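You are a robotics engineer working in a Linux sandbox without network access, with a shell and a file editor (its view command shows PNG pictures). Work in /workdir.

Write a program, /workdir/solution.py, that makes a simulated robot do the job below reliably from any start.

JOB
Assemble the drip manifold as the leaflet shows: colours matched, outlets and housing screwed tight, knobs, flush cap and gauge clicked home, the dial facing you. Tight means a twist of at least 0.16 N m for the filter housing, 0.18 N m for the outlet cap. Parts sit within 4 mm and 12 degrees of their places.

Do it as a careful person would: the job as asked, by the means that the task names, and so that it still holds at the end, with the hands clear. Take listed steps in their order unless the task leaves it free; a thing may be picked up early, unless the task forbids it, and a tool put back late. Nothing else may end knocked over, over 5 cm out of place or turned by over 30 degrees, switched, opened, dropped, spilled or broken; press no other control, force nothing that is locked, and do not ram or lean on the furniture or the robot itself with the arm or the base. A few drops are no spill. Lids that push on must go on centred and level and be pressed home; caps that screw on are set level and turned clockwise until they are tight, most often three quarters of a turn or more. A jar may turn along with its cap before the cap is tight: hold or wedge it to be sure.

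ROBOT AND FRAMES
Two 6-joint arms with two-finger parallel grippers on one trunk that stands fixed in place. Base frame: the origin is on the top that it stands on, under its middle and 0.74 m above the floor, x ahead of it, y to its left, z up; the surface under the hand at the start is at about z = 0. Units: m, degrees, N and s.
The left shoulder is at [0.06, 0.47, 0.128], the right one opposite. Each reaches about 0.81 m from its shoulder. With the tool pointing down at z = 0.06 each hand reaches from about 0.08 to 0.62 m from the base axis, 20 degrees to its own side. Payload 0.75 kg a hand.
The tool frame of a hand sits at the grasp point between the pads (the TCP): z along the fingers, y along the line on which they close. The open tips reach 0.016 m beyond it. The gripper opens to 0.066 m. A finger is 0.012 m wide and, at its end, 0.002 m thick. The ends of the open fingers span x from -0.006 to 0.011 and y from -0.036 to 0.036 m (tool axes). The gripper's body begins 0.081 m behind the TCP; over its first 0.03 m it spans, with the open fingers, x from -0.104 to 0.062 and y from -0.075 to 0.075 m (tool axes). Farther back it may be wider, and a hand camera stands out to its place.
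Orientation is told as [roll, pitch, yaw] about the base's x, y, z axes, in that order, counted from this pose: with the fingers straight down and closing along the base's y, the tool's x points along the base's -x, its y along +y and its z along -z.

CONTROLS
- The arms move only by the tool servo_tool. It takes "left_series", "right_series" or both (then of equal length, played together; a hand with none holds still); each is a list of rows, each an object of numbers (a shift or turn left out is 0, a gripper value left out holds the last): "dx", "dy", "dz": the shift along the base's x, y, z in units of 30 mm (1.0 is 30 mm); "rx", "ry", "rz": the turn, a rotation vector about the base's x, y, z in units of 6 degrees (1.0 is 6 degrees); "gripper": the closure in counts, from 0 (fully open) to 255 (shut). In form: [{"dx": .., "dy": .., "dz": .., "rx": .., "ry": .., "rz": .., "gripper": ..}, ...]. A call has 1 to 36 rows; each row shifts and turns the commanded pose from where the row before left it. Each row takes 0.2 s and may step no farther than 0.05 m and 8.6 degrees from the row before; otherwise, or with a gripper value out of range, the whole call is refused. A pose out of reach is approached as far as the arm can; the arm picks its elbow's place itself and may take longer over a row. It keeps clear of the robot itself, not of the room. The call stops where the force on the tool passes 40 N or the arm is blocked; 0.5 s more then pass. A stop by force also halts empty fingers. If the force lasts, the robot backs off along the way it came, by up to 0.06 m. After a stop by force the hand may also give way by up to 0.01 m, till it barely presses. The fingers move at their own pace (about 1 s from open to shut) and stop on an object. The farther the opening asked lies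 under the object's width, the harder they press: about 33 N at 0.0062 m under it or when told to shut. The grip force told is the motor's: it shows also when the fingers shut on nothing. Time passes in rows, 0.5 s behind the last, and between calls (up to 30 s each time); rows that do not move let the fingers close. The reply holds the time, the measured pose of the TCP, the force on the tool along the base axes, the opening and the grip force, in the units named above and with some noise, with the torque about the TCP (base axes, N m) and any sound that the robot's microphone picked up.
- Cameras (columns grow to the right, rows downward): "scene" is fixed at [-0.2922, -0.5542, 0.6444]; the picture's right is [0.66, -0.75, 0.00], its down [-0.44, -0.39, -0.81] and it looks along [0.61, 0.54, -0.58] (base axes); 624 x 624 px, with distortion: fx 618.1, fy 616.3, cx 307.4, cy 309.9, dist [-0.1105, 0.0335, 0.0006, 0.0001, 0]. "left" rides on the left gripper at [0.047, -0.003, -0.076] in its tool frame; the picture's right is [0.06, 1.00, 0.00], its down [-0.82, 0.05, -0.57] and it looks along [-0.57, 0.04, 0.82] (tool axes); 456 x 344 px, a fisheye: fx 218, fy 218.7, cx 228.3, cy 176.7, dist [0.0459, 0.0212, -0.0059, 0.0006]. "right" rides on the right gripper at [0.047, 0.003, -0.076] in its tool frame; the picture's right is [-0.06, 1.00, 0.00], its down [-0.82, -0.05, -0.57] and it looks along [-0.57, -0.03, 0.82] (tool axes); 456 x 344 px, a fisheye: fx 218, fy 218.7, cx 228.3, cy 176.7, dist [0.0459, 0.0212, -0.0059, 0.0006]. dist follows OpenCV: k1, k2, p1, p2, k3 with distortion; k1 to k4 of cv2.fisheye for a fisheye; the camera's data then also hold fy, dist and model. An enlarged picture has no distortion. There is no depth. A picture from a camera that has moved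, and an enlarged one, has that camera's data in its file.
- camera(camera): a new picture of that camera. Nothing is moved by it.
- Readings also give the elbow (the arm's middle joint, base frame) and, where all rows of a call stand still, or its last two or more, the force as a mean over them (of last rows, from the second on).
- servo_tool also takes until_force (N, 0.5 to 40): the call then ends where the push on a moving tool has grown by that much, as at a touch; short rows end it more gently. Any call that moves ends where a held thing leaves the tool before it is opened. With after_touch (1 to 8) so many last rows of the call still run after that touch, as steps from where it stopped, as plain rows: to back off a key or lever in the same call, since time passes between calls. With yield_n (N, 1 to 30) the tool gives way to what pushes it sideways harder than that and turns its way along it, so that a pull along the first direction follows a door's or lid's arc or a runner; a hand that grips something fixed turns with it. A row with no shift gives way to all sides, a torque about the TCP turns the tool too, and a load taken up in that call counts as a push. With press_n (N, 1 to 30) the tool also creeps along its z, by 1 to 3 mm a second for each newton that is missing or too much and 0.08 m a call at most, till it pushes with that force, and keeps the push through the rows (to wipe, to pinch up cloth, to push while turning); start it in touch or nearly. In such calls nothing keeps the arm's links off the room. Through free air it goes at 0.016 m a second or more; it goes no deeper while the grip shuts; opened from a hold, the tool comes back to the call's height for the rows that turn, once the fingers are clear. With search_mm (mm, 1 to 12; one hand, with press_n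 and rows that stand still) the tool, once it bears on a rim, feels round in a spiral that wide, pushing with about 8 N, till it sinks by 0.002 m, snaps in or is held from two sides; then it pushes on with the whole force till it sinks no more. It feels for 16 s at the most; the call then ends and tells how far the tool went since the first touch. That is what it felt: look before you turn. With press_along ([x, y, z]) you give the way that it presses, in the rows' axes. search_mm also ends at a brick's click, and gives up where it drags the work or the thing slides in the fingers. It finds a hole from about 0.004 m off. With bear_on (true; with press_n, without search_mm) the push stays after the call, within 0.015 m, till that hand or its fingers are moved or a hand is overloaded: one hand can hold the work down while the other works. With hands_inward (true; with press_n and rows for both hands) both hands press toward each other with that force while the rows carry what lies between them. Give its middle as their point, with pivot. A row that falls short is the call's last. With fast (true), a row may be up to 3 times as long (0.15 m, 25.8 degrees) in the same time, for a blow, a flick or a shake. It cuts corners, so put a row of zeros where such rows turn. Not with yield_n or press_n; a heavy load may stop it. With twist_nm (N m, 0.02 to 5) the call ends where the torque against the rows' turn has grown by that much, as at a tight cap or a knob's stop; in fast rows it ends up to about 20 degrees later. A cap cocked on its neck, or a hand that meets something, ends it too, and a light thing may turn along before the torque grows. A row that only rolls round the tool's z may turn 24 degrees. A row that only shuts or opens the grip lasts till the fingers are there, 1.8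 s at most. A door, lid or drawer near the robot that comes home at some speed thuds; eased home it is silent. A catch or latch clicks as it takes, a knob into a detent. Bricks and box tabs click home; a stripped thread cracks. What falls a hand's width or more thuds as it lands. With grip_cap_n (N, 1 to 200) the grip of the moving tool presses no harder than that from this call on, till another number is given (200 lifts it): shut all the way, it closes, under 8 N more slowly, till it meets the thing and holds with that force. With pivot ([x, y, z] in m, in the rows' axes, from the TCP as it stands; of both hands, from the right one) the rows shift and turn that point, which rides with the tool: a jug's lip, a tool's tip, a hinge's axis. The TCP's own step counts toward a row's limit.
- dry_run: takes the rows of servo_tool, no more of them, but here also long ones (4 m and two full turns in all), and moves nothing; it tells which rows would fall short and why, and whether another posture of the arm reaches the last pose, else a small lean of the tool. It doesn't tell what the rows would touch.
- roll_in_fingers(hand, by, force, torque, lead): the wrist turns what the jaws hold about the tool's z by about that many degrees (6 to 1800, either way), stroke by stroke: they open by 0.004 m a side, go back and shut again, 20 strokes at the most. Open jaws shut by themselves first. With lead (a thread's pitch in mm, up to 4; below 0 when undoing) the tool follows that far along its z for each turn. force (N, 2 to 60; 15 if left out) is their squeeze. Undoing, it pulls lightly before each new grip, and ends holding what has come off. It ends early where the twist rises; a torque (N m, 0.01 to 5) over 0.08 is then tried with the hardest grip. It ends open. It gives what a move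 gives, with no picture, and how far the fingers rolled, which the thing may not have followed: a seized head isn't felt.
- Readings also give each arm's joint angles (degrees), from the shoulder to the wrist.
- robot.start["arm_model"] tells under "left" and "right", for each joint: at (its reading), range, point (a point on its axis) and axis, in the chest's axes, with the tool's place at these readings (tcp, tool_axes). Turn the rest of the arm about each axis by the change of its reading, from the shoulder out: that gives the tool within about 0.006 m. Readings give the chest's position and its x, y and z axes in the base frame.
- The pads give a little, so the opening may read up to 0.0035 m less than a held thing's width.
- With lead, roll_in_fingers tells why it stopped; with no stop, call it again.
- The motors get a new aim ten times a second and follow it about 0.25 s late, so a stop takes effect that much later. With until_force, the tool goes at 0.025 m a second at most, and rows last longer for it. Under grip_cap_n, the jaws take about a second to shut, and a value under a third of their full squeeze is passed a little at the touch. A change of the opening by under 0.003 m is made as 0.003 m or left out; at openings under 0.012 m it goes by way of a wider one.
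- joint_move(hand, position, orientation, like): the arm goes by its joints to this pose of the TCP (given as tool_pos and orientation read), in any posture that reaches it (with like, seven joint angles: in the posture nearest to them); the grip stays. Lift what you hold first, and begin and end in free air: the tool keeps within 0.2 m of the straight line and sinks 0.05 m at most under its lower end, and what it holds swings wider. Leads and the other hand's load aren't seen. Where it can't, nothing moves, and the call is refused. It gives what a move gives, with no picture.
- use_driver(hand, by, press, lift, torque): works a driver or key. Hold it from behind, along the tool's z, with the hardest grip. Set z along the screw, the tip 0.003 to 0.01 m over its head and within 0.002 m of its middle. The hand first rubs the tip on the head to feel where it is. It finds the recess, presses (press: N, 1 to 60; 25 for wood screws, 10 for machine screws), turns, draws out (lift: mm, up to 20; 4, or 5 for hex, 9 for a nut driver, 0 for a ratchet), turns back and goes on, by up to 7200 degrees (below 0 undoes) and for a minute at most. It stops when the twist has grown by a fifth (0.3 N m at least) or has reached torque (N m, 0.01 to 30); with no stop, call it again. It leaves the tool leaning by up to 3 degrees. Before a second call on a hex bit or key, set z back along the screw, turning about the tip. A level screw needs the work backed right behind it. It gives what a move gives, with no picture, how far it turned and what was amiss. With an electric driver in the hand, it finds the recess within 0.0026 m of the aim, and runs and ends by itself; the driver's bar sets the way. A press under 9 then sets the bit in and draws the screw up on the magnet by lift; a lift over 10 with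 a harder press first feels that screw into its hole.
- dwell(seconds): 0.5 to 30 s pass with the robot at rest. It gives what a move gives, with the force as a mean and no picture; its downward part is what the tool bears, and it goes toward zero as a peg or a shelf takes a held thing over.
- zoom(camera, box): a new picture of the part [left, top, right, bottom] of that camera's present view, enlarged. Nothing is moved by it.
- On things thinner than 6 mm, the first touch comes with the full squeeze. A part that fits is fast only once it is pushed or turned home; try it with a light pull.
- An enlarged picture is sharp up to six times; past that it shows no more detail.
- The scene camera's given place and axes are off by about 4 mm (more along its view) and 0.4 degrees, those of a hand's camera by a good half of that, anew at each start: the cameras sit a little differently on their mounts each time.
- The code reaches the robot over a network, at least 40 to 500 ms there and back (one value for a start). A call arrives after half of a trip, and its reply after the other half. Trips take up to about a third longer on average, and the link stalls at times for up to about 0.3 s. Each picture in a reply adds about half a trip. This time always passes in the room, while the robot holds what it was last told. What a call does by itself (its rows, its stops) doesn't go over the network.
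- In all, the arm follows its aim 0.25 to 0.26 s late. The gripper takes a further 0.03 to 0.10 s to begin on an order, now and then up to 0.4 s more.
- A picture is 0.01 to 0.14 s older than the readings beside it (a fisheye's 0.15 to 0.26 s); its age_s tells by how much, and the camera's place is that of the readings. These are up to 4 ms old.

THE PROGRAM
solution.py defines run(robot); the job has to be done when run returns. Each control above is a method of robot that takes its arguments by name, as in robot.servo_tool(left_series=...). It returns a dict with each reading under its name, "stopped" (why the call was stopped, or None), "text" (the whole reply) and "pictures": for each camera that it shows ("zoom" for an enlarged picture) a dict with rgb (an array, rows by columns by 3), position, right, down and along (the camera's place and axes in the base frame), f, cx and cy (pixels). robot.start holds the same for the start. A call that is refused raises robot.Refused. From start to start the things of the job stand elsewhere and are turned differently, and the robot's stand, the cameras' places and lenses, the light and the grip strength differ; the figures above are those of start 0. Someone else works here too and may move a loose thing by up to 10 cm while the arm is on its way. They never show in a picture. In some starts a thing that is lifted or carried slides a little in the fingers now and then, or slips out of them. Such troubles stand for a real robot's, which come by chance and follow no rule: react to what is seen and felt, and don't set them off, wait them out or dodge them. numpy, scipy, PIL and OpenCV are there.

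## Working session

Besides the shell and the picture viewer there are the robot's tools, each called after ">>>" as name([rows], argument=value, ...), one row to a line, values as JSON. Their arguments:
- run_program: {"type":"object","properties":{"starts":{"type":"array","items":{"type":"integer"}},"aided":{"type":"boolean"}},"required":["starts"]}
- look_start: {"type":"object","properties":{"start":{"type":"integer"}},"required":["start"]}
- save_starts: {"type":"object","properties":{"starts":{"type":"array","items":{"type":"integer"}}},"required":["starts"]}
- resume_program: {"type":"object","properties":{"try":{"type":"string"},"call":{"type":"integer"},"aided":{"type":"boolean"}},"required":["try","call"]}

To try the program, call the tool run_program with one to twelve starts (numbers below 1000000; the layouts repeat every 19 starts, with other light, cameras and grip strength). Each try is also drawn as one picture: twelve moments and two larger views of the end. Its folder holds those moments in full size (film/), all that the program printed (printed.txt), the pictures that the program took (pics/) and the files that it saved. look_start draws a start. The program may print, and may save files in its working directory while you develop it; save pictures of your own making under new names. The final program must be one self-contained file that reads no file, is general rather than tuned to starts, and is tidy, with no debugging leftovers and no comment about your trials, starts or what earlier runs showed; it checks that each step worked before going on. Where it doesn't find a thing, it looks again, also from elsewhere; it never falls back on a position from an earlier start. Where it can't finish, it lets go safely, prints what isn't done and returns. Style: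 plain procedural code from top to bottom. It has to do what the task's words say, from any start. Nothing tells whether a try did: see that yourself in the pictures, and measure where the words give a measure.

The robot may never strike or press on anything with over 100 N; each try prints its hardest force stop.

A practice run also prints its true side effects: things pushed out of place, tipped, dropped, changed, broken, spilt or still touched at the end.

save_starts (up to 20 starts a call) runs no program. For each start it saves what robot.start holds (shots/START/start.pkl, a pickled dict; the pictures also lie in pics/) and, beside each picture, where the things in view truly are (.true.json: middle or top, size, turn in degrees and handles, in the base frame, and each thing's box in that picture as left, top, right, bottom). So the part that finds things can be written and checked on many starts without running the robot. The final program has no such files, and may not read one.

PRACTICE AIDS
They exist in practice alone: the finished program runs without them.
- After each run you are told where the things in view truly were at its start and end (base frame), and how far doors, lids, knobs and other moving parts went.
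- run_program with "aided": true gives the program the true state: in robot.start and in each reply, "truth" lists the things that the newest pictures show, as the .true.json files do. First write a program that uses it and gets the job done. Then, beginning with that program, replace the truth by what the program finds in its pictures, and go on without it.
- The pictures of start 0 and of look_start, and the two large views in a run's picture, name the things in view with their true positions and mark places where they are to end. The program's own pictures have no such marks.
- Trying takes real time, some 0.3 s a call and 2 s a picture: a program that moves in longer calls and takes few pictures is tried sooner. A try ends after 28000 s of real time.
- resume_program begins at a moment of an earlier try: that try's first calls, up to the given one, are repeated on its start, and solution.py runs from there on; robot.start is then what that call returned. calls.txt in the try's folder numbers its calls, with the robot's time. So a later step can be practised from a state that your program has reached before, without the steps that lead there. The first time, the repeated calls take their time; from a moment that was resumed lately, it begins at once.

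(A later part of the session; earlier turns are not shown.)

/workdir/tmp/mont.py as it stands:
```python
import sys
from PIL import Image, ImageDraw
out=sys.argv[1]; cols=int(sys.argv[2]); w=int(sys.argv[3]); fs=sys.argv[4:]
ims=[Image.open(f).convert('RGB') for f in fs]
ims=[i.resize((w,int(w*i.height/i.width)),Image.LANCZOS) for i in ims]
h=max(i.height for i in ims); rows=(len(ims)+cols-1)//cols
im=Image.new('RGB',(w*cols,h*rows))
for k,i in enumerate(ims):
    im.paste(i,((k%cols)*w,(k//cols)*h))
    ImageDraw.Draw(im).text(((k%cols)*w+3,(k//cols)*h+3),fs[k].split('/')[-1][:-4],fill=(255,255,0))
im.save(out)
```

```bash
cd /workdir; cat src/s9_handle.py
```

```text
# ---------------------------------------------------------------- taking and setting down

HOVER = 0.06
DOUBTFUL = 0.3


def close_up(job, arm, thing, margin=0.025):
    radius = norm(np.ptp(shape_points(thing.shape), axis=0)) / 2 + margin
    return take_picture(job, arm, middle_of(job, thing), radius)


def holds(job, arm):
    return job.reply[arm.hand + '_opening'] > max(arm.width - 0.009, 0.0005)


def swing_seen(marker, pic):
    """The swing about the fingertips at which the colour of a marker's stem, seen edge-on, ends at its tip."""
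    angles = np.arange(-20, 20, 0.1) * DEG
    corner = max((0, -0.007, 0), (0, 0.007, 0), key=lambda point: carry(marker.pose, point)[0])
    swings = [shifted(z=TIP) @ turned(y=angle) @ shifted(z=-TIP) for angle in angles]
    pixels = pixels_of(pic, [carry(pic['tool'] @ swing @ marker.pose, corner) for swing in swings])
    tint = np.array(COLOURS[marker.colour])
    amount = colours_at(pic, pixels[None])[0] @ unit(tint - tint.mean())
    fall = (amount[:-8] - amount[8:]) * (in_view(pic, pixels) * np.exp(-(angles / (15 * DEG)) ** 2))[4:-4]
    DEV.log('swing', angles[fall.argmax() + 4] / DEG, fall.max())  #D
    return swings[fall.argmax() + 4] if fall.max() > 15 else np.eye(4)


def check_in_hand(job, arm, pic):
    """Makes sure that the held thing is still in the fingers, and measures how it sits there."""
    def fitted(shifts, turns, drop=0.0):
        pose = shifted(z=-drop) @ pic['tool'] @ thing.pose
        doubt = spread(shifts, turns, inv(pose) @ pic['tool'] @ shifted(z=TIP))
        return find_shape(pic, thing.shape, pose, backdrop_for(job, thing), doubt)

    thing, edge_on = arm.held, arm.width < THIN
    if not holds(job, arm):
        raise Trouble('the %s has left the fingers' % thing.kind)
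    usual = (2, 0.7, 2), (0.3, 0.3 if thing.kind in ROUND else 2, 0.3)
    fit = fitted((0.02, 0.7, 0.02), (0.3, 0.01, 0.3)) if edge_on else fitted(*usual)
    if fit.match < 0.4 and not edge_on:      # it may have slid or swung
        others = [fitted((6, 1, 6), (1, 8, 1))] + [fitted(*usual, drop * MM) for drop in (5, 10, 15, 20)]
        DEV.log('slid?', fit.match, [other.match for other in others], [other.count for other in others])  #D
        better = [other for other in others if other.match > max(0.5, fit.match + 0.2) and other.count > 25]
        fit = max(better + [fit], key=lambda other: other.match)
    DEV.case(job, arm, pic, 'hand ' + thing.kind); DEV.keep(pic); DEV.show(pic, 'hand ' + thing.kind)  #D
    if fit.match > 0.3:
        thing.pose = inv(pic['tool']) @ fit.pose
    if edge_on:
        thing.pose = swing_seen(thing, pic) @ thing.pose
    DEV.log('in hand', to_twist(thing.pose @ arm.grasp) / np.r_[[MM] * 3, [DEG] * 3], 'match', fit.match, fit.count)  #D


def shut_on(job, arm, thing, frame):
    """Shuts the fingers on a thing that stands at this pose."""
    width = set_grip(job, arm, 0)
    DEV.state(job, arm, 'shut')  #D
    if not max(arm.width - 0.005, 0.0005) < width < arm.width + 0.003:
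        raise Trouble('the fingers did not get hold of the %s' % thing.kind)
    pose = inv(tool_pose(job, arm)) @ frame
    thing.pose = shifted(y=-carry(pose, arm.grasp[:3, 3])[1]) @ pose
    thing.arm, thing.base, arm.held = arm, None, thing


def read_gauge(job, pic, gauge):
    """A lying gauge's round case matches at any yaw and on either face. So this seeks its stem, and the dial's print."""
    case = shifted(*carry(gauge.pose, (0, 0, 0.045)))
    doubt, backdrop = spread(1, (0.7, 0.7, 6), inv(gauge.pose) @ case), backdrop_for(job, gauge)
    fits = {yaw: fit_shape(pic, gauge.shape, turned_about(case, yaw) @ gauge.pose, backdrop, doubt, (12, 8, 5, 3))
            for yaw in np.arange(-40, 41, 10) * DEG}
    gauge.pose = fits[max(fits, key=lambda yaw: fits[yaw].count * fits[yaw].match * (1 - abs(yaw) / 20))].pose
    grid = np.moveaxis(np.mgrid[10:11, -13:13:0.5, 32:58:0.5], 0, -1)[0] * MM
    face = colours_at(pic, pixels_of(pic, carry(gauge.pose, grid)))[..., 1]
    gauge.flipped = (face < 0.6 * cv2.morphologyEx(face, cv2.MORPH_CLOSE, np.ones((13, 13)))).mean() > 0.025
    DEV.log('gauge flipped', gauge.flipped)  #D


def look_closely(job, arm, thing, first):
    """Measures where a thing is, and makes sure that it is what it was taken for: less strictly after failures."""
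    pic = close_up(job, arm, thing, 0.05 if thing.base else 0.025)
    DEV.case(job, arm, pic, 'look ' + thing.kind, i=job.things.index(thing))  #D
    if thing.base is job.board:
        return sight_board(job, arm, pic) or sight_board_again(job, arm, take_picture(job, arm))
    match, lenience = refine(job, pic, thing.base or thing, 3 if first else 2), 0.93 ** job.failures
    if first and thing.kind == 'gauge':
        read_gauge(job, pic, thing)
    sort_pixels(arm, pic)
    value, seen = likeness(pic, thing.shape, pose_of(job, thing))
    DEV.show(pic, 'look ' + thing.kind); DEV.log('look', match, 'likeness', value, seen)  #D
    wanted = 0.4 if thing.base else 0.72 if first else 0.58
    if first and match < 0.25 * lenience or seen > 0.3 and value < wanted * lenience:
        raise Trouble('what was taken for the %s does not look like it' % thing.kind)


def grip(job, plan):
    """Grips a thing as planned. Should that fail, the thing is left in doubt, to be looked for again."""
    arm, thing, seated = plan.arm, plan.thing, plan.thing.base is job.board
    thing.pose = thing.pose @ inv(pose_of(job, thing)) @ plan.start
    arm.grasp, arm.width = plan.grasp, plan.width
    DEV.log('TAKE', thing.colour, thing.kind, arm.hand, plan.start[:3, 3], 'cost', plan.cost, 'tilts', tilt_of(plan.start @ plan.grasp) / DEG, plan.tilt / DEG, 'room', plan.room / MM, 't', job.reply['clock'])  #D

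    def grasp():
        return above_table(pose_of(job, thing) @ plan.grasp)

    make_way(job, arm)
    travel(job, arm, raised(arm, grasp(), HOVER), plan.opening)
    pic = take_picture(job, arm)
    if seated:
        sight_board_again(job, arm, pic)
    elif thing.base:
        refine(job, pic, thing.base, 8)
    else:
        thing.trust = DOUBTFUL
        scan(job, arm, pic)
    DEV.case(job, arm, pic, 'hover ' + thing.kind); DEV.show(pic, 'hover ' + thing.kind)  #D
    if thing not in job.things or not is_near(pose_of(job, thing), plan.start, 0.025, 25 * DEG):
        raise Trouble('the %s is not where it was' % thing.kind)
    thing.trust = thing.trust if seated else DOUBTFUL
    for attempt in range(5):
        look_closely(job, arm, thing, attempt == 0)
        miss = difference(grasp(), tool_pose(job, arm))
        DEV.log('miss', miss[:3] / MM, miss[3:] / DEG)  #D
        if norm(miss[:2]) < 0.002 + 0.0005 * attempt and abs(miss[2]) < 0.0025 + 0.0002 * attempt:
            break
        if attempt == 4 or attempt == 0 and room_for(arm, obstacles(job, thing), grasp(), hand_points(plan.opening)) < 0:
            raise Trouble('the hand cannot get at the %s' % thing.kind)
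        above = 0 if attempt else 0.0035 if joints_for(arm, grasp())[2] > FOLDED else 0.001
        approach(job, arm, shifted(z=above) @ grasp(), 0.02 if attempt else 0.03, attempt > 0)
    if job.reply[arm.hand + '_ft_force'][2] > 13:      # the fingertips lean on the table
        relax(job, arm)
    thing.trust -= 0.3
    shut_on(job, arm, thing, pose_of(job, thing))
    thing.trust = 1.0


def lift(job, arm):
    follow(job, arm, [raised(arm, tool_pose(job, arm), height) for height in (0.015, 0.03, 0.05)], 0.02)
    check_in_hand(job, arm, close_up(job, arm, arm.held))


def loosen(job, arm, base, pose):
    """Opens the fingers round the held thing, which then rests in a base, or on the table, at this pose."""
    thing = arm.held
    relax(job, arm)
    thing.arm, thing.base, thing.pose, arm.held = None, base, pose, None
    set_grip(job, arm, arm.width + 0.011)


def withdraw(job, arm):
    follow(job, arm, [raised(arm, tool_pose(job, arm), height) for height in (0.015, 0.035, HOVER)], 0.025)


def set_down(job, arm, frame):
    """Lowers the held thing on to the table and lets go of it there."""
    thing = arm.held
    travel(job, arm, raised(arm, frame @ inv(thing.pose), 0.04))
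    check_in_hand(job, arm, close_up(job, arm, thing))
    approach(job, arm, shifted(z=0.004) @ within_reach(arm, frame @ inv(thing.pose)), 0.025)
    dip(job, arm, pose_of(job, thing)[2, 3] - frame[2, 3] + 0.004)
    DEV.state(job, arm, 'down', (pose_of(job, thing)[:3, 3] - frame[:3, 3]) / MM)  #D
    loosen(job, arm, None, moved_to(frame, np.r_[pose_of(job, thing)[:2, 3], frame[2, 3]]))
    thing.trust = 0.8
    withdraw(job, arm)


# ---------------------------------------------------------------- putting a part in

def seat_of(job, place):
    return true_board(job.errors) @ place.frame


def offset_from(job, place):
    """Where the part's lower end is, told from where it belongs."""
    return pose_of(job, place.thing)[:3, 3] - seat_of(job, place)[:3, 3]


def over_seat(job, arm, place, height):
    """The tool's pose that holds its load so high over the seat."""
    return within_reach(arm, shifted(z=height) @ seat_of(job, place) @ inv(arm.held.pose))


def line_up(job, arm, place, height, tolerance):
    """Brings the held thing closely over its place, by what one picture shows of both."""
    for attempt in range(6):
        approach(job, arm, over_seat(job, arm, place, height + (0.0045 if attempt else 0.007)), again=attempt > 0)
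        if attempt in (0, 3):
            pic = take_picture(job, arm, carry(seat_of(job, place), (0, 0, height + 0.01)), 0.06)
            sight_board(job, arm, pic)
            DEV.keep(pic)  #D
            check_in_hand(job, arm, pic)
        DEV.log('line up', offset_from(job, place) / MM - (0, 0, height / MM))  #D
        if norm(offset_from(job, place)[:2]) < tolerance * (1 + attempt / 6):
            return
    if norm(offset_from(job, place)[:2]) > 0.004:
        raise Trouble('the %s cannot be brought over its place' % place.kind)


def scribble(job, arm, size):
    """Rubs the held thing quickly to and fro with the wrist, and sweeps it slowly across that."""
    joints, lead = joint_state(job, arm)
    tool = tool_pose(job, arm)
    ends = np.array([(pose_for(arm, joints + step) @ arm.held.pose)[:3, 3] for step in np.eye(7, 6, -1) * 1e-6])
    slopes = (ends[1:] - ends[0]).T / 1e-6 * (1, 1, 0, 1, 1, 0)
    along = unit(np.cross(tool[:3, 2], UP) if tilt_of(tool) > 20 * DEG else (ends[0] - arm.shoulder) * (1, 1, 0))
    slack = 0.0013 + 1.2 * GIVE @ (along @ slopes) ** 2
    rub = np.r_[0, 0, 0, np.linalg.pinv(slopes[:2, 3:5]) @ along[:2], 0] * (size + slack)
    sweep = np.linalg.pinv(slopes) @ np.cross(along, UP) * (size + 0.0013)
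    shares = np.interp(range(33), (0, 8, 24, 32), (0, 1, -1, 0))
    commands, drag = [], 0
    for row, (share, step) in enumerate(zip(shares, np.diff(shares, prepend=0))):
        drag = np.clip(drag + 6 * step * sweep[1], PLAY[0, 1] - PLAY[1, 1], 0) * (row < 32)
        commands.append(joints + lead + rub * np.sin(row * np.pi / 2) + sweep * share + SHOULDER * drag)
    servo(job, arm, rows_through(arm, commands) + STILL)


def sink(job, arm, place, firmly=False):
    """Lowers the held thing till it is in. If it catches on a rim, feels for the way, lightly at first."""
    height = aim = offset_from(job, place)[2]
    sizes = [0.001, 0.002, 0.0035]
    while height > place.inside and not has_clicked(job):
        if height - aim < 0.003:
            step = min(max(height - place.mouth + 0.003, 0.004), 0.008) if height > place.mouth - 0.007 else 0.006
            dip(job, arm, step)
            aim = min(aim, height + 0.003) - step
            DEV.state(job, arm, 'dip', offset_from(job, place) / MM, 'aim', aim / MM)  #D
        elif sizes:
            scribble(job, arm, sizes.pop(0))
            DEV.state(job, arm, 'scribbled', offset_from(job, place) / MM)  #D
        elif firmly:
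            servo(job, arm, STILL * 3, press_n=8, press_along=DOWN, search_mm=4)
            DEV.state(job, arm, 'searched', offset_from(job, place) / MM)  #D
            aim, firmly = offset_from(job, place)[2], False
        else:
            return False
        height = offset_from(job, place)[2]
    if height - aim < 0.003 and not place.click:
        dip(job, arm, 0.005)
    DEV.state(job, arm, 'sunk', offset_from(job, place) / MM)  #D
    return True


def put_in(job, arm, place):
    """Carries the held thing to its place and lowers it in."""
    travel(job, arm, raised(arm, over_seat(job, arm, place, place.entry), 0.03))
    job.heard, place.turned = '', 0.0
    DEV.checkpoint(job, 'over ' + place.kind)  #D
    for attempt in range(3):
        sight_board_again(job, arm, take_picture(job, arm))
        if place.entry > place.mouth:
            line_up(job, arm, place, place.entry, 0.0025)
        line_up(job, arm, place, place.mouth, 0.001)
        sunk = sink(job, arm, place, attempt > 0)
        allow_for_sliding(job)
        if sunk:
            return
        relax(job, arm)
        follow(job, arm, [raised(arm, tool_pose(job, arm), 0.02)], 0.02)
        DEV.state(job, arm, 'risen')  #D
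        if place.twist and job.reply[arm.hand + '_ft_force'][2] < -14:      # its thread holds it, so it is in after all
            return dip(job, arm, 0.02)
        follow(job, arm, [over_seat(job, arm, place, place.entry + 0.015)], 0.02)
    raise Trouble('the %s would not go in' % place.kind)


# ---------------------------------------------------------------- making it fast

PITCH, THREAD = 0.002, 0.0062
TIGHT = 0.3           # N m, which leaves room for the error of the reading


def has_clicked(job):
    return 'snap' in job.heard or 'click' in job.heard


def press(job, arm, forces):
    """Presses straight down, ever harder, till something clicks. Tells whether it did."""
    for force in forces:
        if not has_clicked(job):
            servo(job, arm, STILL * 12, press_n=force, press_along=DOWN)
            DEV.state(job, arm, 'pressed', force, job.heard)  #D
    return has_clicked(job)


def press_on_top(job, arm, place):
    """Presses a part home with the shut fingertips. Tells whether it clicked."""
    top = shape_points(place.thing.shape)[:, 2].max()
    over = moved_to(tool_pose(job, arm), carry(pose_of(job, place.thing), (0, 0, top + 0.006))) @ shifted(z=-TIP)
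    set_grip(job, arm, 0.004)
    for attempt in range(2):
        approach(job, arm, over, again=attempt > 0)
    dip(job, arm, 0.008)
    clicked = press(job, arm, (20, 26, 30))
    relax(job, arm)
    withdraw(job, arm)
    set_grip(job, arm, 0.066)
    return clicked


def go_round(job, arm, place, angle, pitch=0.0, push=0.0, pace=8.3, **options):
    """Turns the hand clockwise about the seat's axis, following a thread. Tells how far it got."""
    tool, seat = tool_pose(job, arm), seat_of(job, place)
    path = [shifted(z=-pitch * by / (2 * np.pi)) @ turned_about(seat, by) @ tool
            for by in np.linspace(0, angle, 2 + int(abs(angle) / (pace * DEG)))[1:]]
    commands = commands_for(job, arm, [joints_at(job, arm, pose) for pose in path])
    commands[1:] = [command + SHOULDER * push for command in commands[1:]]
    servo(job, arm, rows_through(arm, commands, turn=8.55) + STILL * 2, **options)
    short = -difference(path[-1], tool_pose(job, arm))[5] * np.sign(angle)
    return angle - np.sign(angle) * ((short + 20 * DEG) % (2 * np.pi) - 20 * DEG)


def regrip(job, arm, place, by, height):
    """Lets go of a part in its place, goes round it and grips it again."""
    thing = arm.held
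    loosen(job, arm, job.board, place.frame @ shifted(z=height))
    go_round(job, arm, place, by)
    sight_board_again(job, arm, take_picture(job, arm))
    spin = heading((inv(seat_of(job, place)) @ tool_pose(job, arm) @ inv(arm.grasp))[:, 0])
    frame = seat_of(job, place) @ shifted(z=height) @ turned(z=spin)
    for attempt in range(3):
        miss = difference(frame @ arm.grasp, tool_pose(job, arm))
        DEV.log('regrip', miss[:3] / MM, miss[3:] / DEG)  #D
        if norm(miss[:2]) < 0.0025 and abs(miss[2]) < 0.004 and norm(miss[3:]) < 2.5 * DEG:
            break
        approach(job, arm, frame @ arm.grasp, 0.012, attempt > 0)
    shut_on(job, arm, thing, frame)


def turn_in_place(job, arm, place):
    """Turns a part that sits loosely in its place till it faces the right way, and grips it afresh."""
    for _ in range(3):
        angle = difference(pose_of(job, place.thing), seat_of(job, place))[5]
        DEV.state(job, arm, 'to turn', angle / DEG)  #D
        if abs(angle) < 4 * DEG:
            return
        go_round(job, arm, place, angle, pace=4)
        allow_for_sliding(job)
        regrip(job, arm, place, 0, offset_from(job, place)[2])
    raise Trouble('the %s would not turn' % place.kind)


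def screw(job, arm, place):
    """Turns the held part clockwise, stroke by stroke, till it is tight. Tells whether it got tight."""
    hand = hand_points(min(arm.width + 0.011, 0.066))
    back, forth = free_turn(arm, obstacles(job, place.thing), seat_of(job, place), arm.grasp, hand)
    at = 0
    DEV.log('strokes', back / DEG, forth / DEG)  #D
    for _ in range(int(2200 * DEG / max(forth - back, 45 * DEG)) + 1):
        by = go_round(job, arm, place, forth - at, PITCH, 0.3 * DEG, twist_nm=0.25)
        at, place.turned = at + by, place.turned + by
        DEV.state(job, arm, 'stroke', by / DEG, 'total', place.turned / DEG, offset_from(job, place) / MM, (job.reply['stopped'] or '')[:60])  #D
        if job.reply['stopped'] and place.turned < 1.5 * 360 * DEG:      # too early to be tight, so it is cocked
            by = go_round(job, arm, place, back - at, PITCH)
            at, place.turned = at + by, place.turned + by
            continue
        if job.reply['stopped']:
            at += go_round(job, arm, place, 12 * DEG, pace=2)
            DEV.state(job, arm, 'tightened')  #D
            if job.reply[arm.hand + '_wrist_torque'][2] > TIGHT:
                return True
        regrip(job, arm, place, back - at, max(THREAD - place.turned * PITCH / (2 * np.pi), 0))
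        at = back
    return False


def height_seen(job, arm, place):
    """Looks at a part that was put in its place. Tells how high over its seat it is, if it is there at all."""
    thing, pic = place.thing, close_up(job, arm, place.thing, 0.035)
    sight_board(job, arm, pic)
    DEV.case(job, arm, pic, 'check ' + thing.kind, i=job.things.index(thing)); DEV.keep(pic)  #D
    doubt = spread((0.4, 0.4, 3), (0.7, 0.7, 0.01) if thing.kind in ROUND else (0.7, 3, 4))
    fit = max((fit_shape(pic, thing.shape, shifted(z=height) @ seat_of(job, place), backdrop_for(job, thing), doubt,
                         (16, 12, 8, 6, 4, 3)) for height in (0, 0.005, 0.01)), key=lambda fit: fit.match)
    DEV.keep(pic); DEV.show(pic, 'check ' + thing.kind); DEV.log('check', fit.match, fit.count, to_twist(inv(seat_of(job, place)) @ fit.pose) / np.r_[[MM] * 3, [DEG] * 3])  #D
    return fit.pose[2, 3] - seat_of(job, place)[2, 3] if fit.match > 0.25 else np.inf


def finish(job, arm, place):
    """Clicks or screws home the part that the hand holds in its place, lets go of it and checks it."""
    rests = not (place.twist or place.click)
    fast = rests or (screw(job, arm, place) if place.twist else press(job, arm, (20, 26, 30)))
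    allow_for_sliding(job)
    loosen(job, arm, job.board, place.frame)
    height = height_seen(job, arm, place)
    if rests and place.kind in ROUND and height > 0.002:      # a light part may cling to a finger
        dip(job, arm, 0.003)
        set_grip(job, arm, arm.width + 0.03)
        height = height_seen(job, arm, place)
    withdraw(job, arm)
    if rests:
        fast = height < (0.004 if place.kind in ROUND else 0.009) and height_seen(job, arm, place) < 0.012
    elif place.click and not fast and place.kind in ROUND and height < np.inf:
        fast = press_on_top(job, arm, place)
    place.done = fast
    if not fast:
        place.thing.pose = place.frame @ shifted(z=np.clip(height, 0, place.mouth) if height < np.inf else 0)
        raise Trouble('the %s is not home' % place.kind)
```

```bash
cd /workdir; cat src/sa_survey.py; cat exp/common.py; cat dev/off.py; cat build.py
```

```text
# ---------------------------------------------------------------- getting to know the table

# Views for the left hand, mirrored for the right: x, y, z (m), yaw and lean (degrees).
BOARD_VIEWS = [(0.33, 0.03, 0.22, 0, 0), (0.38, 0.12, 0.19, -90, 0), (0.32, 0.1, 0.18, -45, 25), (0.36, 0.1, 0.19, 50, 0)]
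SPARE_VIEWS = [(0.38, 0.08, 0.2, 0, 0), (0.28, 0.05, 0.22, -20, 10), (0.36, 0.2, 0.22, -30, 0)]
TABLE_VIEWS = [(0.44, 0.38, 0.2, 0, -10), (0.38, 0.5, 0.2, -30, -25), (0.32, 0.5, 0.2, -30, -15),
               (0.32, 0.44, 0.2, 0, -25), (0.26, 0.36, 0.2, -30, -25), (0.2, 0.28, 0.2, 30, -25),
               (0.15, 0.28, 0.2, 0, -15), (0.2, 0.2, 0.2, 30, -25), (0.15, 0.06, 0.2, 0, -25)]


def view_pose(arm, x, y, z, yaw, lean):
    return within_reach(arm, pointing((x, y * arm.side, z), yaw * arm.side * DEG, lean * DEG))


def view_from(job, arm, *view):
    make_way(job, arm)
    travel(job, arm, view_pose(arm, *view), 0.066)
    pic = take_picture(job, arm)
    DEV.case(job, arm, pic, 'view')  #D
    return pic


def find_labels(job, arm, pic):
    """Finds the manifold roughly, by its row of four coloured labels, and reads their colours."""
    masks = np.dstack([vivid(arm, pic), sort_pixels(arm, pic) == SORTS.index('board')]).astype(np.float32)
    cell, best = 0.004, (0, None, None)
    grid = np.moveaxis(np.mgrid[0.15:0.6:cell, -0.5:0.45:cell, BOARD_TOP * MM:1:1], 0, -1)[:, :, 0]
    for yaw in np.arange(-24, 25, 2) * DEG:
        u, v = np.moveaxis(pixels_of(pic, carry(turned(z=yaw), grid)).astype(np.float32), -1, 0)
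        shares = np.array([cv2.blur(cv2.remap(mask, u, v, cv2.INTER_NEAREST), (13, 5)) for mask in masks.transpose(2, 0, 1)])
        labels = np.array([np.roll(shares[:-1], round(-y * MM / cell), 2) for y in LINES])
        beside = sum(np.roll(shares[-1], round(-y * MM / cell), 1) for y in (PORT_Y, FILTER_Y))
        score = np.sqrt(labels.max(0).clip(0)).sum(0) + np.sqrt(labels.max(1).clip(0)).sum(0) + beside
        row, column = np.unravel_index(score.argmax(), score.shape)
        if score[row, column] > best[0]:
            origin = carry(turned(z=yaw), grid[row, column] - (LABEL_X * MM, 0, 0))
            best = score[row, column], np.r_[origin[:2], yaw], labels[:, :, row, column]
    _, pose, shares = best
    DEV.log('labels', pose, shares.max(1), shares.argmax(1))  #D
    if pose is None or shares.max(1).min() < 0.15 or len(set(shares.argmax(1))) < len(LINES):
        return False
    job.labels = [list(COLOURS)[number] for number in shares.argmax(1)]
    job.board.shape = manifold_shape(job.labels)
    job.errors[:3] = pose
    job.doubt[:3], job.doubt[:, :3] = 0, 0
    job.doubt[:3, :3] = np.diag([0.02, 0.02, 4 * DEG]) ** 2
    return True


def find_leaflet(job, views):
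    """The leaflet behind the manifold: the leaning sheet that best covers the white pixels and none of the table's."""
    eyes, along, white = [], [], []
    for arm, pic in views:
        pixels = np.indices(pic['hidden'].shape)[::-1, ::5, ::5].reshape(2, -1).T
        sorts, spots = sort_pixels(arm, pic)[pixels[:, 1], pixels[:, 0]], at_height(pic, pixels, 0)
        telling = (sorts == SORTS.index('white')) & (abs(spots[:, 1]) < 0.5) & (spots[:, 0] < 0.8)
        telling = (telling | (sorts == SORTS.index('table'))) & (spots[:, 0] > job.errors[0] + 0.075)
        along.append(spots[telling] - pic['pose'][:3, 3])
        eyes.append(np.tile(pic['pose'][:3, 3], (telling.sum(), 1)))
        white.append(sorts[telling] == SORTS.index('white'))
    eyes, along, white = np.vstack(eyes), np.vstack(along), np.concatenate(white)

    def sheet(values):
        x, y, yaw, tilt = values * (0.01, 0.01, DEG, 3 * DEG)
        return true_board(job.errors) @ shifted(0.12 + x, y - 0.05) @ turned(z=yaw) @ turned(y=30 * DEG + tilt)

    def misfit(values):
        back = inv(sheet(values))
        eye, ray = carry(back, eyes), along @ back[:3, :3].T
        hit = eye - ray * (eye[:, :1] / np.maximum(ray[:, :1], 1e-6))
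        inside = np.minimum(0.213 - abs(hit[:, 1]), 0.15 - abs(hit[:, 2] - 0.15))
        return np.tanh(inside / 0.003) @ np.where(white, -1, 1) + values @ values

    pose = sheet(minimize(misfit, np.zeros(4), method='Powell', options={'xtol': 0.02}).x)
    DEV.log('leaflet', pose[:3, 3], np.arccos(pose[2, 2]) / DEG)  #D
    prop = placed([box(WHITE, 50, 250, -220, 220, 0, 60)], shifted(*pose[:3, 3]) @ turned(z=heading(pose[:, 0])))
    return placed([box(WHITE, -3, 5, -220, 220, 0, 300)], pose) + prop


def find_rack(job, views):
    """The markers' rack: the long wooden block that best agrees with all pictures. Its x points away from the robot."""
    pics = [bare_table(job, arm, pic) for arm, pic in views]
    racks = [guess for pic in pics for guess in candidates_in(job, pic, ['wood']) if guess.kind == 'rack']
    if not racks:
        return None
    rack = max(racks, key=lambda guess: sum(np.prod(likeness(pic, guess.shape, guess.pose)) for pic in pics))
    pics = [pic for pic in pics if likeness(pic, rack.shape, rack.pose)[1] > 0.3]
    rack.trust = 1 + climb(job, pics, rack, (3, 2, 1, 0.5, 0.25)) / max(len(pics), 1)
    rack.pose = rack.pose @ turned(z=np.pi * (rack.pose[0, 0] < 0))
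    return rack


def markers_in(job, arm, pic, rack):
    """The markers that a picture shows in the rack's slots."""
    pixels = np.argwhere(~pic['hidden'][::2, ::2])[:, ::-1] * 2
    flags = [placed(part_shape('marker', 'red'), inv(pic['pose']) @ rack.pose @ slot)[1] for slot in RACK_SLOTS]
    which, hues = cast(flags, rays(pic, pixels), np.zeros(3))[2], vivid(arm, pic)[pixels[:, 1], pixels[:, 0]]
    hues &= (sort_pixels(arm, pic)[pixels[:, 1], pixels[:, 0]] != SORTS.index('wood'))[:, None]
    shares = np.array([hues[which == slot].sum(0) / max((which == slot).sum(), 100) for slot in range(len(flags))])
    DEV.log('markers', shares.max(0), shares.argmax(0))  #D
    return [new_thing('marker', colour, RACK_SLOTS[share.argmax()], rack)
            for colour, share in zip(COLOURS, shares.T) if share.max() > 0.3]


def find_markers(job, views):
    """Finds the rack, then looks at the markers' faces for their colours and exact places. Tells if all are there."""
    job.things = [thing for thing in job.things if thing.kind != 'rack' and thing.base in (None, job.board)]
    others, rack = list(job.things), find_rack(job, views)
    if not rack:
        return False
    job.rack_spot, arm = rack.pose[:3, 3], min(job.arms, key=lambda arm: norm(arm.shoulder - rack.pose[:3, 3]))
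    for back, height in ((0.06, 0.2), (0.1, 0.19), (0.02, 0.22)):
        make_way(job, arm)
        travel(job, arm, within_reach(arm, rack.pose @ pointing((-back, 0, height), 0, 10 * DEG)), 0.066)
        pic = take_picture(job, arm, carry(rack.pose, (0, 0, 0.06)), 0.11)
        job.things = others + [rack] + markers_in(job, arm, pic, rack)
        match = refine(job, pic, rack, 5)
        DEV.log('rack', rack.pose[:3, 3] / MM, heading(rack.pose[:, 0]) / DEG, 'match', match)  #D
        DEV.show(pic, 'markers'); DEV.case(job, arm, pic, 'markers')  #D
        if match > 0.3 and {thing.colour for thing in job.things if thing.kind == 'marker'} == set(COLOURS):
            return True
    return False


def survey(job, aside):
    """Calibrates both arms on the manifold and finds everything that is on the table."""
    views, job.things = [], []
    for arm in job.arms:
        sightings = 0
        for view in np.add(BOARD_VIEWS + SPARE_VIEWS, (aside, aside, 0, 0, 0)):
            views.append((arm, view_from(job, arm, *view)))
            if job.labels or find_labels(job, *views[-1]):
                sightings += sight_board(job, *views[-1], 45)
            if sightings == len(BOARD_VIEWS):
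                break
        if sightings < 2:
            job.labels = None
            raise Trouble('the manifold was not found')
        views += [(arm, view_from(job, arm, *view)) for view in np.add(TABLE_VIEWS, (0, aside, 0, 0, 0))]
    for arm, pic in views:
        place_picture(job, arm, pic)
    job.fixtures = own_parts(job) + find_leaflet(job, views)
    if not find_markers(job, views):
        raise Trouble('the rack with the markers was not found')
    for arm, pic in views:
        scan(job, arm, pic)
    DEV.things(job)  #D


def get_to_know(job):
    """Surveys the table, from other viewpoints if need be."""
    for aside in (0, 0.03, -0.03):
        try:
            return survey(job, aside)
        except Trouble as trouble:
            print('%s; looking again' % trouble)
            DEV.log('TROUBLE', trouble)  #D
    raise Trouble('the things of the job were not found')


def own_parts(job):
    """The robot's post and the feet of its arms. An arm keeps clear of its foot by its own, wrong, readings."""
    solids = [rod(GREY, 54, 0, 50), rod(BLACK, 44, 50, 125)]
    solids += placed([rod(BLACK, 26, 0, 400)], shifted(z=0.1) @ turned(y=-20 * DEG))
    for arm in job.arms:
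        foot = shifted(*arm.shoulder[:2])
        beside = foot @ pointing((0.15, 0, 0.04), 0)
        error = max(beside[0, 3] - reading_for(job, arm, beside)[0, 3], 0) / MM
        solids += placed([rod(BLACK, 114 + error, 0, 78), rod(BLACK, 49, 78, 135)], foot)
    return solids


def new_job(robot):
    robot = Rec(robot)  #D
    return Record(robot=robot, reply=robot.start, heard='', arms=[new_arm(robot.start, hand) for hand in HANDS],
                  errors=np.zeros(45), doubt=np.diag(np.r_[1, 1, 1, ARM_DOUBT, ARM_DOUBT] ** 2), labels=None,
                  board=Record(shape=[], base=None), lost=False, things=[], fixtures=[], places=[], aim=None,
                  failures=0, last_seen=np.zeros(3), rack_spot=np.zeros(3))


import pickle, json, glob, os
DEV.Solid=Solid; DEV.Record=Record
def dev_start(): return int(os.getcwd().split('start')[-1].split('_')[0])
def dev_resume(robot,run,call):
    job=Record(**pickle.load(open(glob.glob(f'/workdir/runs/{run:03d}_start{dev_start()}/cp/{call}.pkl')[0],'rb'))); job.robot=Rec(robot,call); return job
def upgrade(job):
    if hasattr(job,'manifold'): job.board.shape=job.manifold; job.board.base=None; job.lost=False; del job.manifold
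    for t in job.things: t.shape=part_shape(t.kind,t.colour); vars(t).setdefault('flipped',False)
    for a in job.arms: vars(a).setdefault('failed',[])
    for k,v in dict(aim=None,failures=0,rack_spot=next((t.pose[:3,3] for t in job.things if t.kind=='rack'),np.zeros(3))).items(): vars(job).setdefault(k,v)
    return job
def dev_go(robot,run,call):
    job=upgrade(dev_resume(robot,run,call)); new=leaflet_steps(job)
    for p,q in zip(job.places,new):
        q.done,q.thing,q.turned=p.done,p.thing,p.turned
        if p.thing and p.thing.base is job.board: q.frame=p.thing.pose=moved_to(p.frame,q.frame[:3,3])
    job.places=new
    for t in job.things:
        if t.kind=='marker' and t.base and t.base.__dict__.get('kind')=='rack': t.pose=min(RACK_SLOTS,key=lambda x:abs(x[0,3]-t.pose[0,3]))
    return job

def work(job):
    try:
        for k,place in enumerate(job.places):
            if not place.done:
                DEV.checkpoint(job,'STEP %d %s'%(k,place.kind)); fill(job,place)
    except Trouble as trouble: print('Giving up',trouble)
    stand_back(job)
import sys; sys.path.insert(0,'/workdir'); sys.path.insert(0,'/workdir/dev')
import pickle, json, glob, time, os
from solution import *
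DEV.Solid=Solid; DEV.Record=Record; from types import SimpleNamespace
np.set_printoptions(precision=2,suppress=True,linewidth=220)
def truth(s):
    T={}
    for f in glob.glob(f'/workdir/shots/{s%19}/pics/*.true.json'):
        for t in json.load(open(f))['things']: T[(t['name'],tuple(t['centre']))]=t
    return list(T.values())
class Fake:
    def camera(s,camera): return {'pictures':{camera:s.pic}}
def newjob(start):
    job=SimpleNamespace(robot=Fake(),reply=start,arms=[new_arm(start,h) for h in HANDS],errors=np.zeros(45),things=[])
    job.doubt=np.diag(np.r_[.02,.02,.05,ARM_DOUBT,ARM_DOUBT]**2); job.manifold=manifold_shape(list(COLOURS)); return job
def trueboard(s):
    m=[t for t in truth(s) if t['name']=='drip manifold'][0]
    return shifted(*m['centre'])@turned(z=(m['yaw']+90)*DEG)@shifted(.012,.022,-.039)
def mont(ims,cols,out):
    h=max(i.shape[0] for i in ims); w=max(i.shape[1] for i in ims); M=np.zeros((h*((len(ims)+cols-1)//cols),w*cols,3),np.uint8)
    for k,i in enumerate(ims): M[k//cols*h:k//cols*h+i.shape[0],k%cols*w:k%cols*w+i.shape[1]]=i
    cv2.imwrite(out,M[...,::-1])
def edge_of_mask(im,pic):
    e=cv2.morphologyEx(pic['hidden'].astype(np.uint8),cv2.MORPH_GRADIENT,np.ones((2,2),np.uint8))>0; im[e]=(255,255,0); return im
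def case(f):
    d,arm,pic,kw=pickle.load(open(f,'rb')); job=upgrade(SimpleNamespace(**d)); place_picture(job,arm,pic); return job,arm,pic,kw
def verbose(): DEV.log=lambda *a: print(*[np.round(x,2) if isinstance(x,(float,np.ndarray)) else x for x in a])
def sortim(sorts):
    pal=np.array(list(PALETTE.values())+[(0,0,0),(255,0,255)],float); pal[SORTS.index('white')]=(200,200,200)
    return np.clip(pal[sorts]*1.3,0,255).astype(np.uint8)
import sys,glob,re
mode=sys.argv[1]; out=sys.argv[2] if len(sys.argv)>2 and sys.argv[2]!='-' else 'solution.py'
src=''.join(open(f).read().rstrip('\n')+'\n\n' for f in sorted(glob.glob('/workdir/src/s*.py')))
lines=[]
for l in src.split('\n'):
    if l.endswith('#D'):
        if mode=='final': continue
    lines.append(l)
src='\n'.join(lines).rstrip('\n')+'\n'
src=re.sub(r'\n{2,}(# -{20,})',r'\n\n\n\1',src)
if mode!='final':
    src=src.replace("import cv2\n","import sys; sys.path.insert(0,'/workdir/dev')\nfrom hooks import DEV, Rec\nimport cv2\n",1)
    for f in sys.argv[3:]: src+='\n'+open(f).read()
open('/workdir/'+out,'w').write(src)
```

```bash
cd /workdir; cat dev/t63.py; cat dev/hooks.py; grep -n "CHECKPOINT STEP\|TROUBLE\|TAKE\|CHECKPOINT" runs/039_start59/dev.txt | tail -50; ls runs/039_start59/cases | tail -50
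```

```text
from t62 import *
def multi(job,pic,g):
    refine(job,pic,g,3); p=g.pose; case=shifted(*carry(p,(0,0,.045))); doubt=spread(1,(.7,.7,6),inv(p)@case)
    fit=max((fit_shape(pic,g.shape,turned_about(case,a*DEG)@p,backdrop_for(job,g),doubt,(12,8,5,3)) for a in range(-30,31,10)),key=lambda f:f.count*f.match)
    g.pose=fit.pose; return fit.match
rng=np.random.default_rng(0)
for f in sorted(glob.glob('/workdir/runs/03[3-8]_*/cases/*look_gauge.pkl')):
    n=int(os.path.basename(f)[:4])
    if not os.path.exists(f.replace('%04d_look'%n,'%04d_hover'%(n-1))) or 'start37' in f and n>740: continue
    job,arm,pic,kw=case(f); g=job.things[kw['i']]
    if g.base: continue
    m=refine(job,pic,g,3); sort_pixels(arm,pic); p0=g.pose
    if m<.3: continue
    out=[]
    for e in (-25,-14,0,16,27):
        C=shifted(*carry(p0,(0,0,.045))); g.pose=turned_about(C,e*DEG)@p0; t=time.time()
        multi(job,pic,g); a1=-difference(g.pose,p0)[5]/DEG; t=time.time()-t
        g.pose=turned_about(C,e*DEG)@p0; refine(job,pic,g,3); a,h=stem_turn(pic,g); g.pose=turned_about(shifted(*carry(g.pose,(0,0,.045))),a)@g.pose; refine(job,pic,g,1)
        out.append((a1,-difference(g.pose,p0)[5]/DEG))
    print(f.split('/')[3],n,'tilt %.0f'%(tilt_of(pic['tool'])/DEG),np.array(out)[:,0].round(1),np.array(out)[:,1].round(1),'%.2f'%t,flush=True)
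import pickle, numpy as np, cv2, time, os
def mk(*a): return DEV.Solid(*a)
def mr(): return DEV.Record()
class P(pickle.Pickler):
    def reducer_override(s,o): return (mk,tuple(o)) if type(o).__name__=='Solid' else (mr,(),vars(o)) if type(o).__name__=='Record' else NotImplemented
class Dev:
    n=0; on=False; last=None; ims=[]; f=None; rob=None; k=0
    def log(s,*a):
        if not s.on: return
        if s.f is None: s.f=open('dev.txt','w')
        t=[(np.array2string(np.asarray(x,float),precision=2,suppress_small=True,max_line_width=300) if isinstance(x,(np.ndarray,list)) and np.asarray(x).dtype.kind in 'fi' else f'{x:.2f}' if isinstance(x,float) else str(x)) for x in a]
        s.f.write(f'#{s.calls()} '+' '.join(t)+'\n'); s.f.flush()
    def things(s,job): s.log('things',' '.join(f"{t.colour or ''} {t.kind}{t.pose[:2,3].round(2)}/{np.degrees(np.arccos(np.clip(t.pose[2,2],-1,1))):.0f}/{t.trust:.2f}" for t in job.things if not t.base))
    def state(s,job,arm,tag,*a):
        r=job.reply; h=arm.hand; s.log(tag,*a,'t',r['clock'],'F',np.array(r.get(h+'_mean force',r[h+'_ft_force'])),'T',np.array(r[h+'_wrist_torque']),'open',r[h+'_opening']*1e3,r[h+'_grip_force'])
    def calls(s): return s.n
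    def overlay(s,pic,uv,good): pic['_ov']=(uv,good)
    def keep(s,pic): pic.setdefault('_ovs',[]).append(pic.pop('_ov',(np.zeros((0,2)),np.zeros(0,bool))))
    def draw(s,pic):
        if '_ov' in pic: s.keep(pic)
        im=np.clip(pic['rgb'].astype(np.float32)*1.25,0,255).astype(np.uint8)
        for uv,good in pic.get('_ovs',[]):
            for p,g in zip(uv,good):
                if abs(p).max()<2000: cv2.circle(im,(int(round(p[0])),int(round(p[1]))),0 if g else 1,(0,255,0) if g else (255,0,255),-1)
        return im
    def show(s,pic,tag):
        if not s.on: return
        os.makedirs('ov',exist_ok=True); s.k+=1
        cv2.imwrite(f'ov/{pic.get("_n",0):04d}_{tag.replace(" ","_")}.jpg',s.draw(pic)[...,::-1],[1,88])
    def case(s,job,arm,pic,tag,**kw):
        if not s.on: return
        d={k:v for k,v in vars(job).items() if k!='robot'}; p={k:v for k,v in pic.items() if k not in('rays','sorts','_ovs','_ov','hidden')}; p['soft']={}
        os.makedirs('cases',exist_ok=True); f=open(f'cases/{pic.get("_n",0):04d}_{tag.replace(" ","_")}.pkl','wb'); P(f).dump((d,arm,p,kw)); f.close()
    def checkpoint(s,job,tag):
        if not s.on: return
        d={k:v for k,v in vars(job).items() if k!='robot'}
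        os.makedirs('cp',exist_ok=True); f=open(f'cp/{s.n}.pkl','wb'); P(f).dump(d); f.close(); s.log('CHECKPOINT',tag,'t',round(time.time()-s.t0),'cpu',round(time.process_time()))
DEV=Dev(); DEV.t0=time.time()
class Rec:
    def __init__(s,robot,n=0):
        s.r=robot; s.start=robot.start; s.Refused=robot.Refused; s.f=open('log.pkl','wb'); DEV.n=n; DEV.on=True; s._w('start',{},robot.start)
    def _w(s,n,kw,r):
        r=dict(r)
        if 'pictures' in r: r['pictures']={c:{k:(v if k!='rgb' else None) for k,v in p.items()} for c,p in r['pictures'].items()}
        r.pop('scene',0); r.pop('left',0); r.pop('right',0); r.pop('zoom',0)
        pickle.dump((n,kw,r),s.f); s.f.flush()
    def __getattr__(s,n):
        fn=getattr(s.r,n)
        def g(**kw):
            try: r=fn(**kw)
            except s.Refused as e:
                DEV.log('REFUSED',n,e); raise
            DEV.n+=1; s._w(n,kw,r)
            for p in r.get('pictures',{}).values(): p['_n']=DEV.n
            return r
        return g
538:#674 CHECKPOINT over flush cap t 1640 cpu 54
552:#686 CHECKPOINT STEP 15 gauge t 1665 cpu 54
553:#686 TAKE None gauge left [0.19 0.08 0.01] cost 23.51 tilts 37.50 52.50 room 7.05 t 1380.30
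561:#693 TROUBLE the gauge left the fingers
562:#693 CHECKPOINT trouble t 1678 cpu 56
567:#699 TAKE None gauge left [0.2  0.08 0.01] cost 21.01 tilts 45.00 45.00 room 9.91 t 1407.00
570:#702 TROUBLE what was taken for the gauge does not look like it
571:#702 CHECKPOINT trouble t 1694 cpu 58
590:#724 TAKE None gauge left [0.21 0.07 0.01] cost 29.15 tilts 45.00 45.00 room 9.91 t 1463.60
593:#727 TROUBLE what was taken for the gauge does not look like it
594:#727 CHECKPOINT trouble t 1740 cpu 63
597:#731 TAKE None gauge left [0.21 0.08 0.01] cost 1.14 tilts 0.00 0.00 room 12.00 t 1480.60
598:#733 TROUBLE the gauge is not where it was
599:#733 CHECKPOINT trouble t 1756 cpu 66
620:#759 TAKE None gauge left [0.2  0.08 0.01] cost 28.85 tilts 45.00 45.00 room 9.91 t 1547.70
623:#762 TROUBLE what was taken for the gauge does not look like it
624:#762 CHECKPOINT trouble t 1808 cpu 71
645:#786 TAKE None gauge left [0.2  0.07 0.01] cost 1.47 tilts 0.00 0.00 room 12.00 t 1608.40
646:#788 TROUBLE the gauge is not where it was
647:#788 CHECKPOINT trouble t 1854 cpu 77
658:#800 TAKE None gauge right [0.2  0.08 0.01] cost 1.77 tilts 7.50 7.50 room 12.00 t 1632.90
659:#803 TROUBLE the gauge is not where it was
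660:#803 CHECKPOINT trouble t 1876 cpu 82
686:#836 TAKE None gauge right [0.21 0.08 0.01] cost 2.15 tilts 7.50 7.50 room 12.00 t 1722.10
687:#839 TROUBLE the gauge is not where it was
688:#839 CHECKPOINT trouble t 1941 cpu 89
695:#848 TAKE None gauge left [0.21 0.08 0.01] cost 2.77 tilts 0.00 0.00 room 12.00 t 1754.70
698:#851 TROUBLE what was taken for the gauge does not look like it
699:#851 CHECKPOINT trouble t 1963 cpu 93
712:#867 TAKE None gauge left [0.2  0.08 0.01] cost 2.95 tilts 0.00 0.00 room 12.00 t 1801.70
719:#873 TROUBLE the fingers did not get hold of the gauge
720:#873 CHECKPOINT trouble t 2000 cpu 99
729:#883 TAKE None gauge left [0.24 0.05 0.01] cost 4.38 tilts 0.00 0.00 room 12.00 t 1831.10
730:#885 TROUBLE the gauge is not where it was
731:#885 CHECKPOINT trouble t 2020 cpu 104
732:#887 TAKE None gauge left [0.2  0.11 0.01] cost 20.73 tilts 45.00 45.00 room 9.91 t 1841.10
733:#889 TROUBLE the gauge is not where it was
734:#889 CHECKPOINT trouble t 2029 cpu 105
735:#891 TAKE None gauge left [0.18 0.1  0.01] cost 22.74 tilts 45.00 45.00 room 9.91 t 1851.90
738:#894 TROUBLE what was taken for the gauge does not look like it
739:#894 CHECKPOINT trouble t 2036 cpu 107
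759:#914 TAKE None gauge left [0.2  0.11 0.01] cost 28.74 tilts 45.00 45.00 room 9.91 t 1896.30
762:#917 TROUBLE what was taken for the gauge does not look like it
763:#917 CHECKPOINT trouble t 2076 cpu 112
777:#931 TAKE None gauge left [0.2  0.1  0.01] cost 1.56 tilts 0.00 0.00 room 12.00 t 1932.30
778:#933 TROUBLE the gauge is not where it was
779:#933 CHECKPOINT trouble t 2105 cpu 117
844:#1012 TAKE None gauge right [-0.09 -0.32  0.01] cost 0.89 tilts 0.00 0.00 room 12.00 t 2102.90
846:#1014 TROUBLE the gauge is not where it was
847:#1014 CHECKPOINT trouble t 2222 cpu 130
0900_view.pkl
0902_view.pkl
0904_view.pkl
0906_view.pkl
0908_view.pkl
0910_view.pkl
0912_view.pkl
0914_view.pkl
0916_hover_gauge.pkl
0917_look_gauge.pkl
0921_view.pkl
0923_view.pkl
0925_view.pkl
0927_view.pkl
0929_view.pkl
0931_view.pkl
0933_hover_gauge.pkl
0937_view.pkl
0939_view.pkl
0941_view.pkl
0943_view.pkl
0945_view.pkl
0947_view.pkl
0949_view.pkl
0952_view.pkl
0955_view.pkl
0958_view.pkl
0960_view.pkl
0963_view.pkl
0965_view.pkl
0968_view.pkl
0971_view.pkl
0974_view.pkl
0976_view.pkl
0978_view.pkl
0980_view.pkl
0983_view.pkl
0986_view.pkl
0989_view.pkl
0991_view.pkl
0994_view.pkl
0996_view.pkl
0999_view.pkl
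1001_view.pkl
1004_view.pkl
1006_view.pkl
1008_view.pkl
1010_view.pkl
1012_view.pkl
1014_hover_gauge.pkl
```

```bash
cd /workdir; python tmp/mont.py tmp/m.png 4 400 runs/039_start59/ov/07{01,02,26,27,61,62}_*gauge.jpg runs/039_start59/ov/08{50,51,69,70,93,94}_*gauge.jpg; sed -n 553,600p runs/039_start59/dev.txt | cut -c1-220
```

```text
#686 TAKE None gauge left [0.19 0.08 0.01] cost 23.51 tilts 37.50 52.50 room 7.05 t 1380.30
#689 gauge flipped False
#689 look 0.93 likeness 0.98 1.00
#689 miss [ -2.43  -2.59 -57.91] [-0.93  0.55  0.17]
#691 look 0.98 likeness 0.90 1.00
#691 miss [ 1.19 -0.78 -1.29] [-0.05  0.19 -0.01]
#692 shut t 1392.60 F [ 1.57 -0.16  8.67] T [ 0.18  0.17 -0.14] open 42.50 32.90
#693    reply: stopped in row 6 (left hand): the held thing left the tool; the commanded pose is now the measured one | heard None []
#693 TROUBLE the gauge left the fingers
#693 CHECKPOINT trouble t 1678 cpu 56
#697 board left match 0.86 67 surprise 0.32 move [ 0.09 -0.29 -0.08] [-0.01 -0.    0.  ]
#697 things  rack[ 0.39 -0.35]/0/1.70  stand[0.27 0.2 ]/0/1.03  knob[0.23 0.09]/90/0.57  flush cap[0.22 0.08]/0/0.48
#699 board left match 0.94 30 surprise 0.11 move [ 0.09 -0.01  0.09] [-0.01 -0.01  0.01]
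#699 things  rack[ 0.39 -0.35]/0/1.70  stand[0.27 0.2 ]/0/1.03  gauge[0.2  0.08]/90/0.94
#699 TAKE None gauge left [0.2  0.08 0.01] cost 21.01 tilts 45.00 45.00 room 9.91 t 1407.00
#702 gauge flipped False
#702 look 0.02 likeness 0.69 1.00
#702 TROUBLE what was taken for the gauge does not look like it
#702 CHECKPOINT trouble t 1694 cpu 58
#706 board left match 0.91 238 surprise 0.77 move [-0.36  0.15 -0.59] [ 0.04  0.07 -0.05]
#706 things  rack[ 0.39 -0.35]/0/1.70  stand[0.27 0.2 ]/0/1.03  knob[0.25 0.11]/0/0.77  flush cap[0.22 0.09]/0/0.72
#708 board left match 0.90 208 surprise 0.53 move [-0.11  0.22 -0.14] [0.   0.02 0.08]
#708 things  rack[ 0.39 -0.35]/0/1.70  stand[0.27 0.2 ]/0/1.03  knob[0.25 0.11]/0/0.77  flush cap[0.22 0.09]/0/0.72
#710 board left match 0.85 264 surprise 0.72 move [ 0.45 -0.08 -0.22] [ 0.01 -0.02 -0.  ]
#710 things  rack[ 0.39 -0.35]/0/1.70  stand[0.27 0.2 ]/0/1.03  knob[0.25 0.11]/0/0.77  flush cap[0.22 0.09]/0/0.72
#712 board left match 0.87 399 surprise 0.93 move [ 0.1   0.26 -0.56] [ 0.13  0.01 -0.05]
#712 things  rack[ 0.39 -0.35]/0/1.70  stand[0.27 0.2 ]/0/1.03  knob[0.25 0.11]/0/0.77  flush cap[0.22 0.09]/0/0.72
#714 board left match 0.84 267 surprise 0.69 move [ 0.05  0.14 -0.29] [0.01 0.01 0.09]
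#714 things  rack[ 0.39 -0.35]/0/1.70  stand[0.27 0.2 ]/0/1.03  knob[0.25 0.11]/0/0.77  flush cap[0.22 0.09]/0/0.72
#716 board left match 0.76 28 surprise 0.19 move [-0.1   0.05 -0.18] [ 0.01  0.02 -0.01]
#716 things  rack[ 0.39 -0.35]/0/1.70  stand[0.27 0.2 ]/0/1.03  knob[0.25 0.11]/0/0.77  flush cap[0.22 0.09]/0/0.72
#718 board left match 0.88 329 surprise 1.20 move [ 0.02  0.27 -1.01] [ 0.08  0.07 -0.  ]
#718 things  rack[ 0.39 -0.35]/0/1.70  stand[0.27 0.2 ]/0/1.03  knob[0.25 0.11]/0/0.77  flush cap[0.22 0.09]/0/0.72
#721 board right match 0.88 268 surprise 0.71 move [-0.03  0.42 -0.18] [-0.02  0.01  0.11]
#721 things  rack[ 0.39 -0.35]/0/1.70  stand[0.27 0.2 ]/0/1.03  knob[0.25 0.11]/0/0.77  flush cap[0.22 0.09]/0/0.72
#724 board left match 0.78 146 surprise 0.57 move [-0.25 -0.37 -0.17] [-0.02  0.03 -0.05]
#724 things  rack[ 0.39 -0.35]/0/1.70  stand[0.27 0.2 ]/0/1.03  gauge[0.21 0.07]/90/0.80
#724 TAKE None gauge left [0.21 0.07 0.01] cost 29.15 tilts 45.00 45.00 room 9.91 t 1463.60
#727 gauge flipped False
#727 look 0.09 likeness 0.68 1.00
#727 TROUBLE what was taken for the gauge does not look like it
#727 CHECKPOINT trouble t 1740 cpu 63
#731 board left match 0.87 46 surprise 0.29 move [-0.05 -0.28  0.02] [-0.02 -0.   -0.02]
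#731 things  rack[ 0.39 -0.35]/0/1.70  stand[0.27 0.2 ]/0/1.03  gauge[0.21 0.08]/90/0.83
#731 TAKE None gauge left [0.21 0.08 0.01] cost 1.14 tilts 0.00 0.00 room 12.00 t 1480.60
#733 TROUBLE the gauge is not where it was
#733 CHECKPOINT trouble t 1756 cpu 66
#737 board left match 0.82 50 surprise 0.34 move [-0.03 -0.3  -0.06] [-0.    0.   -0.04]
```

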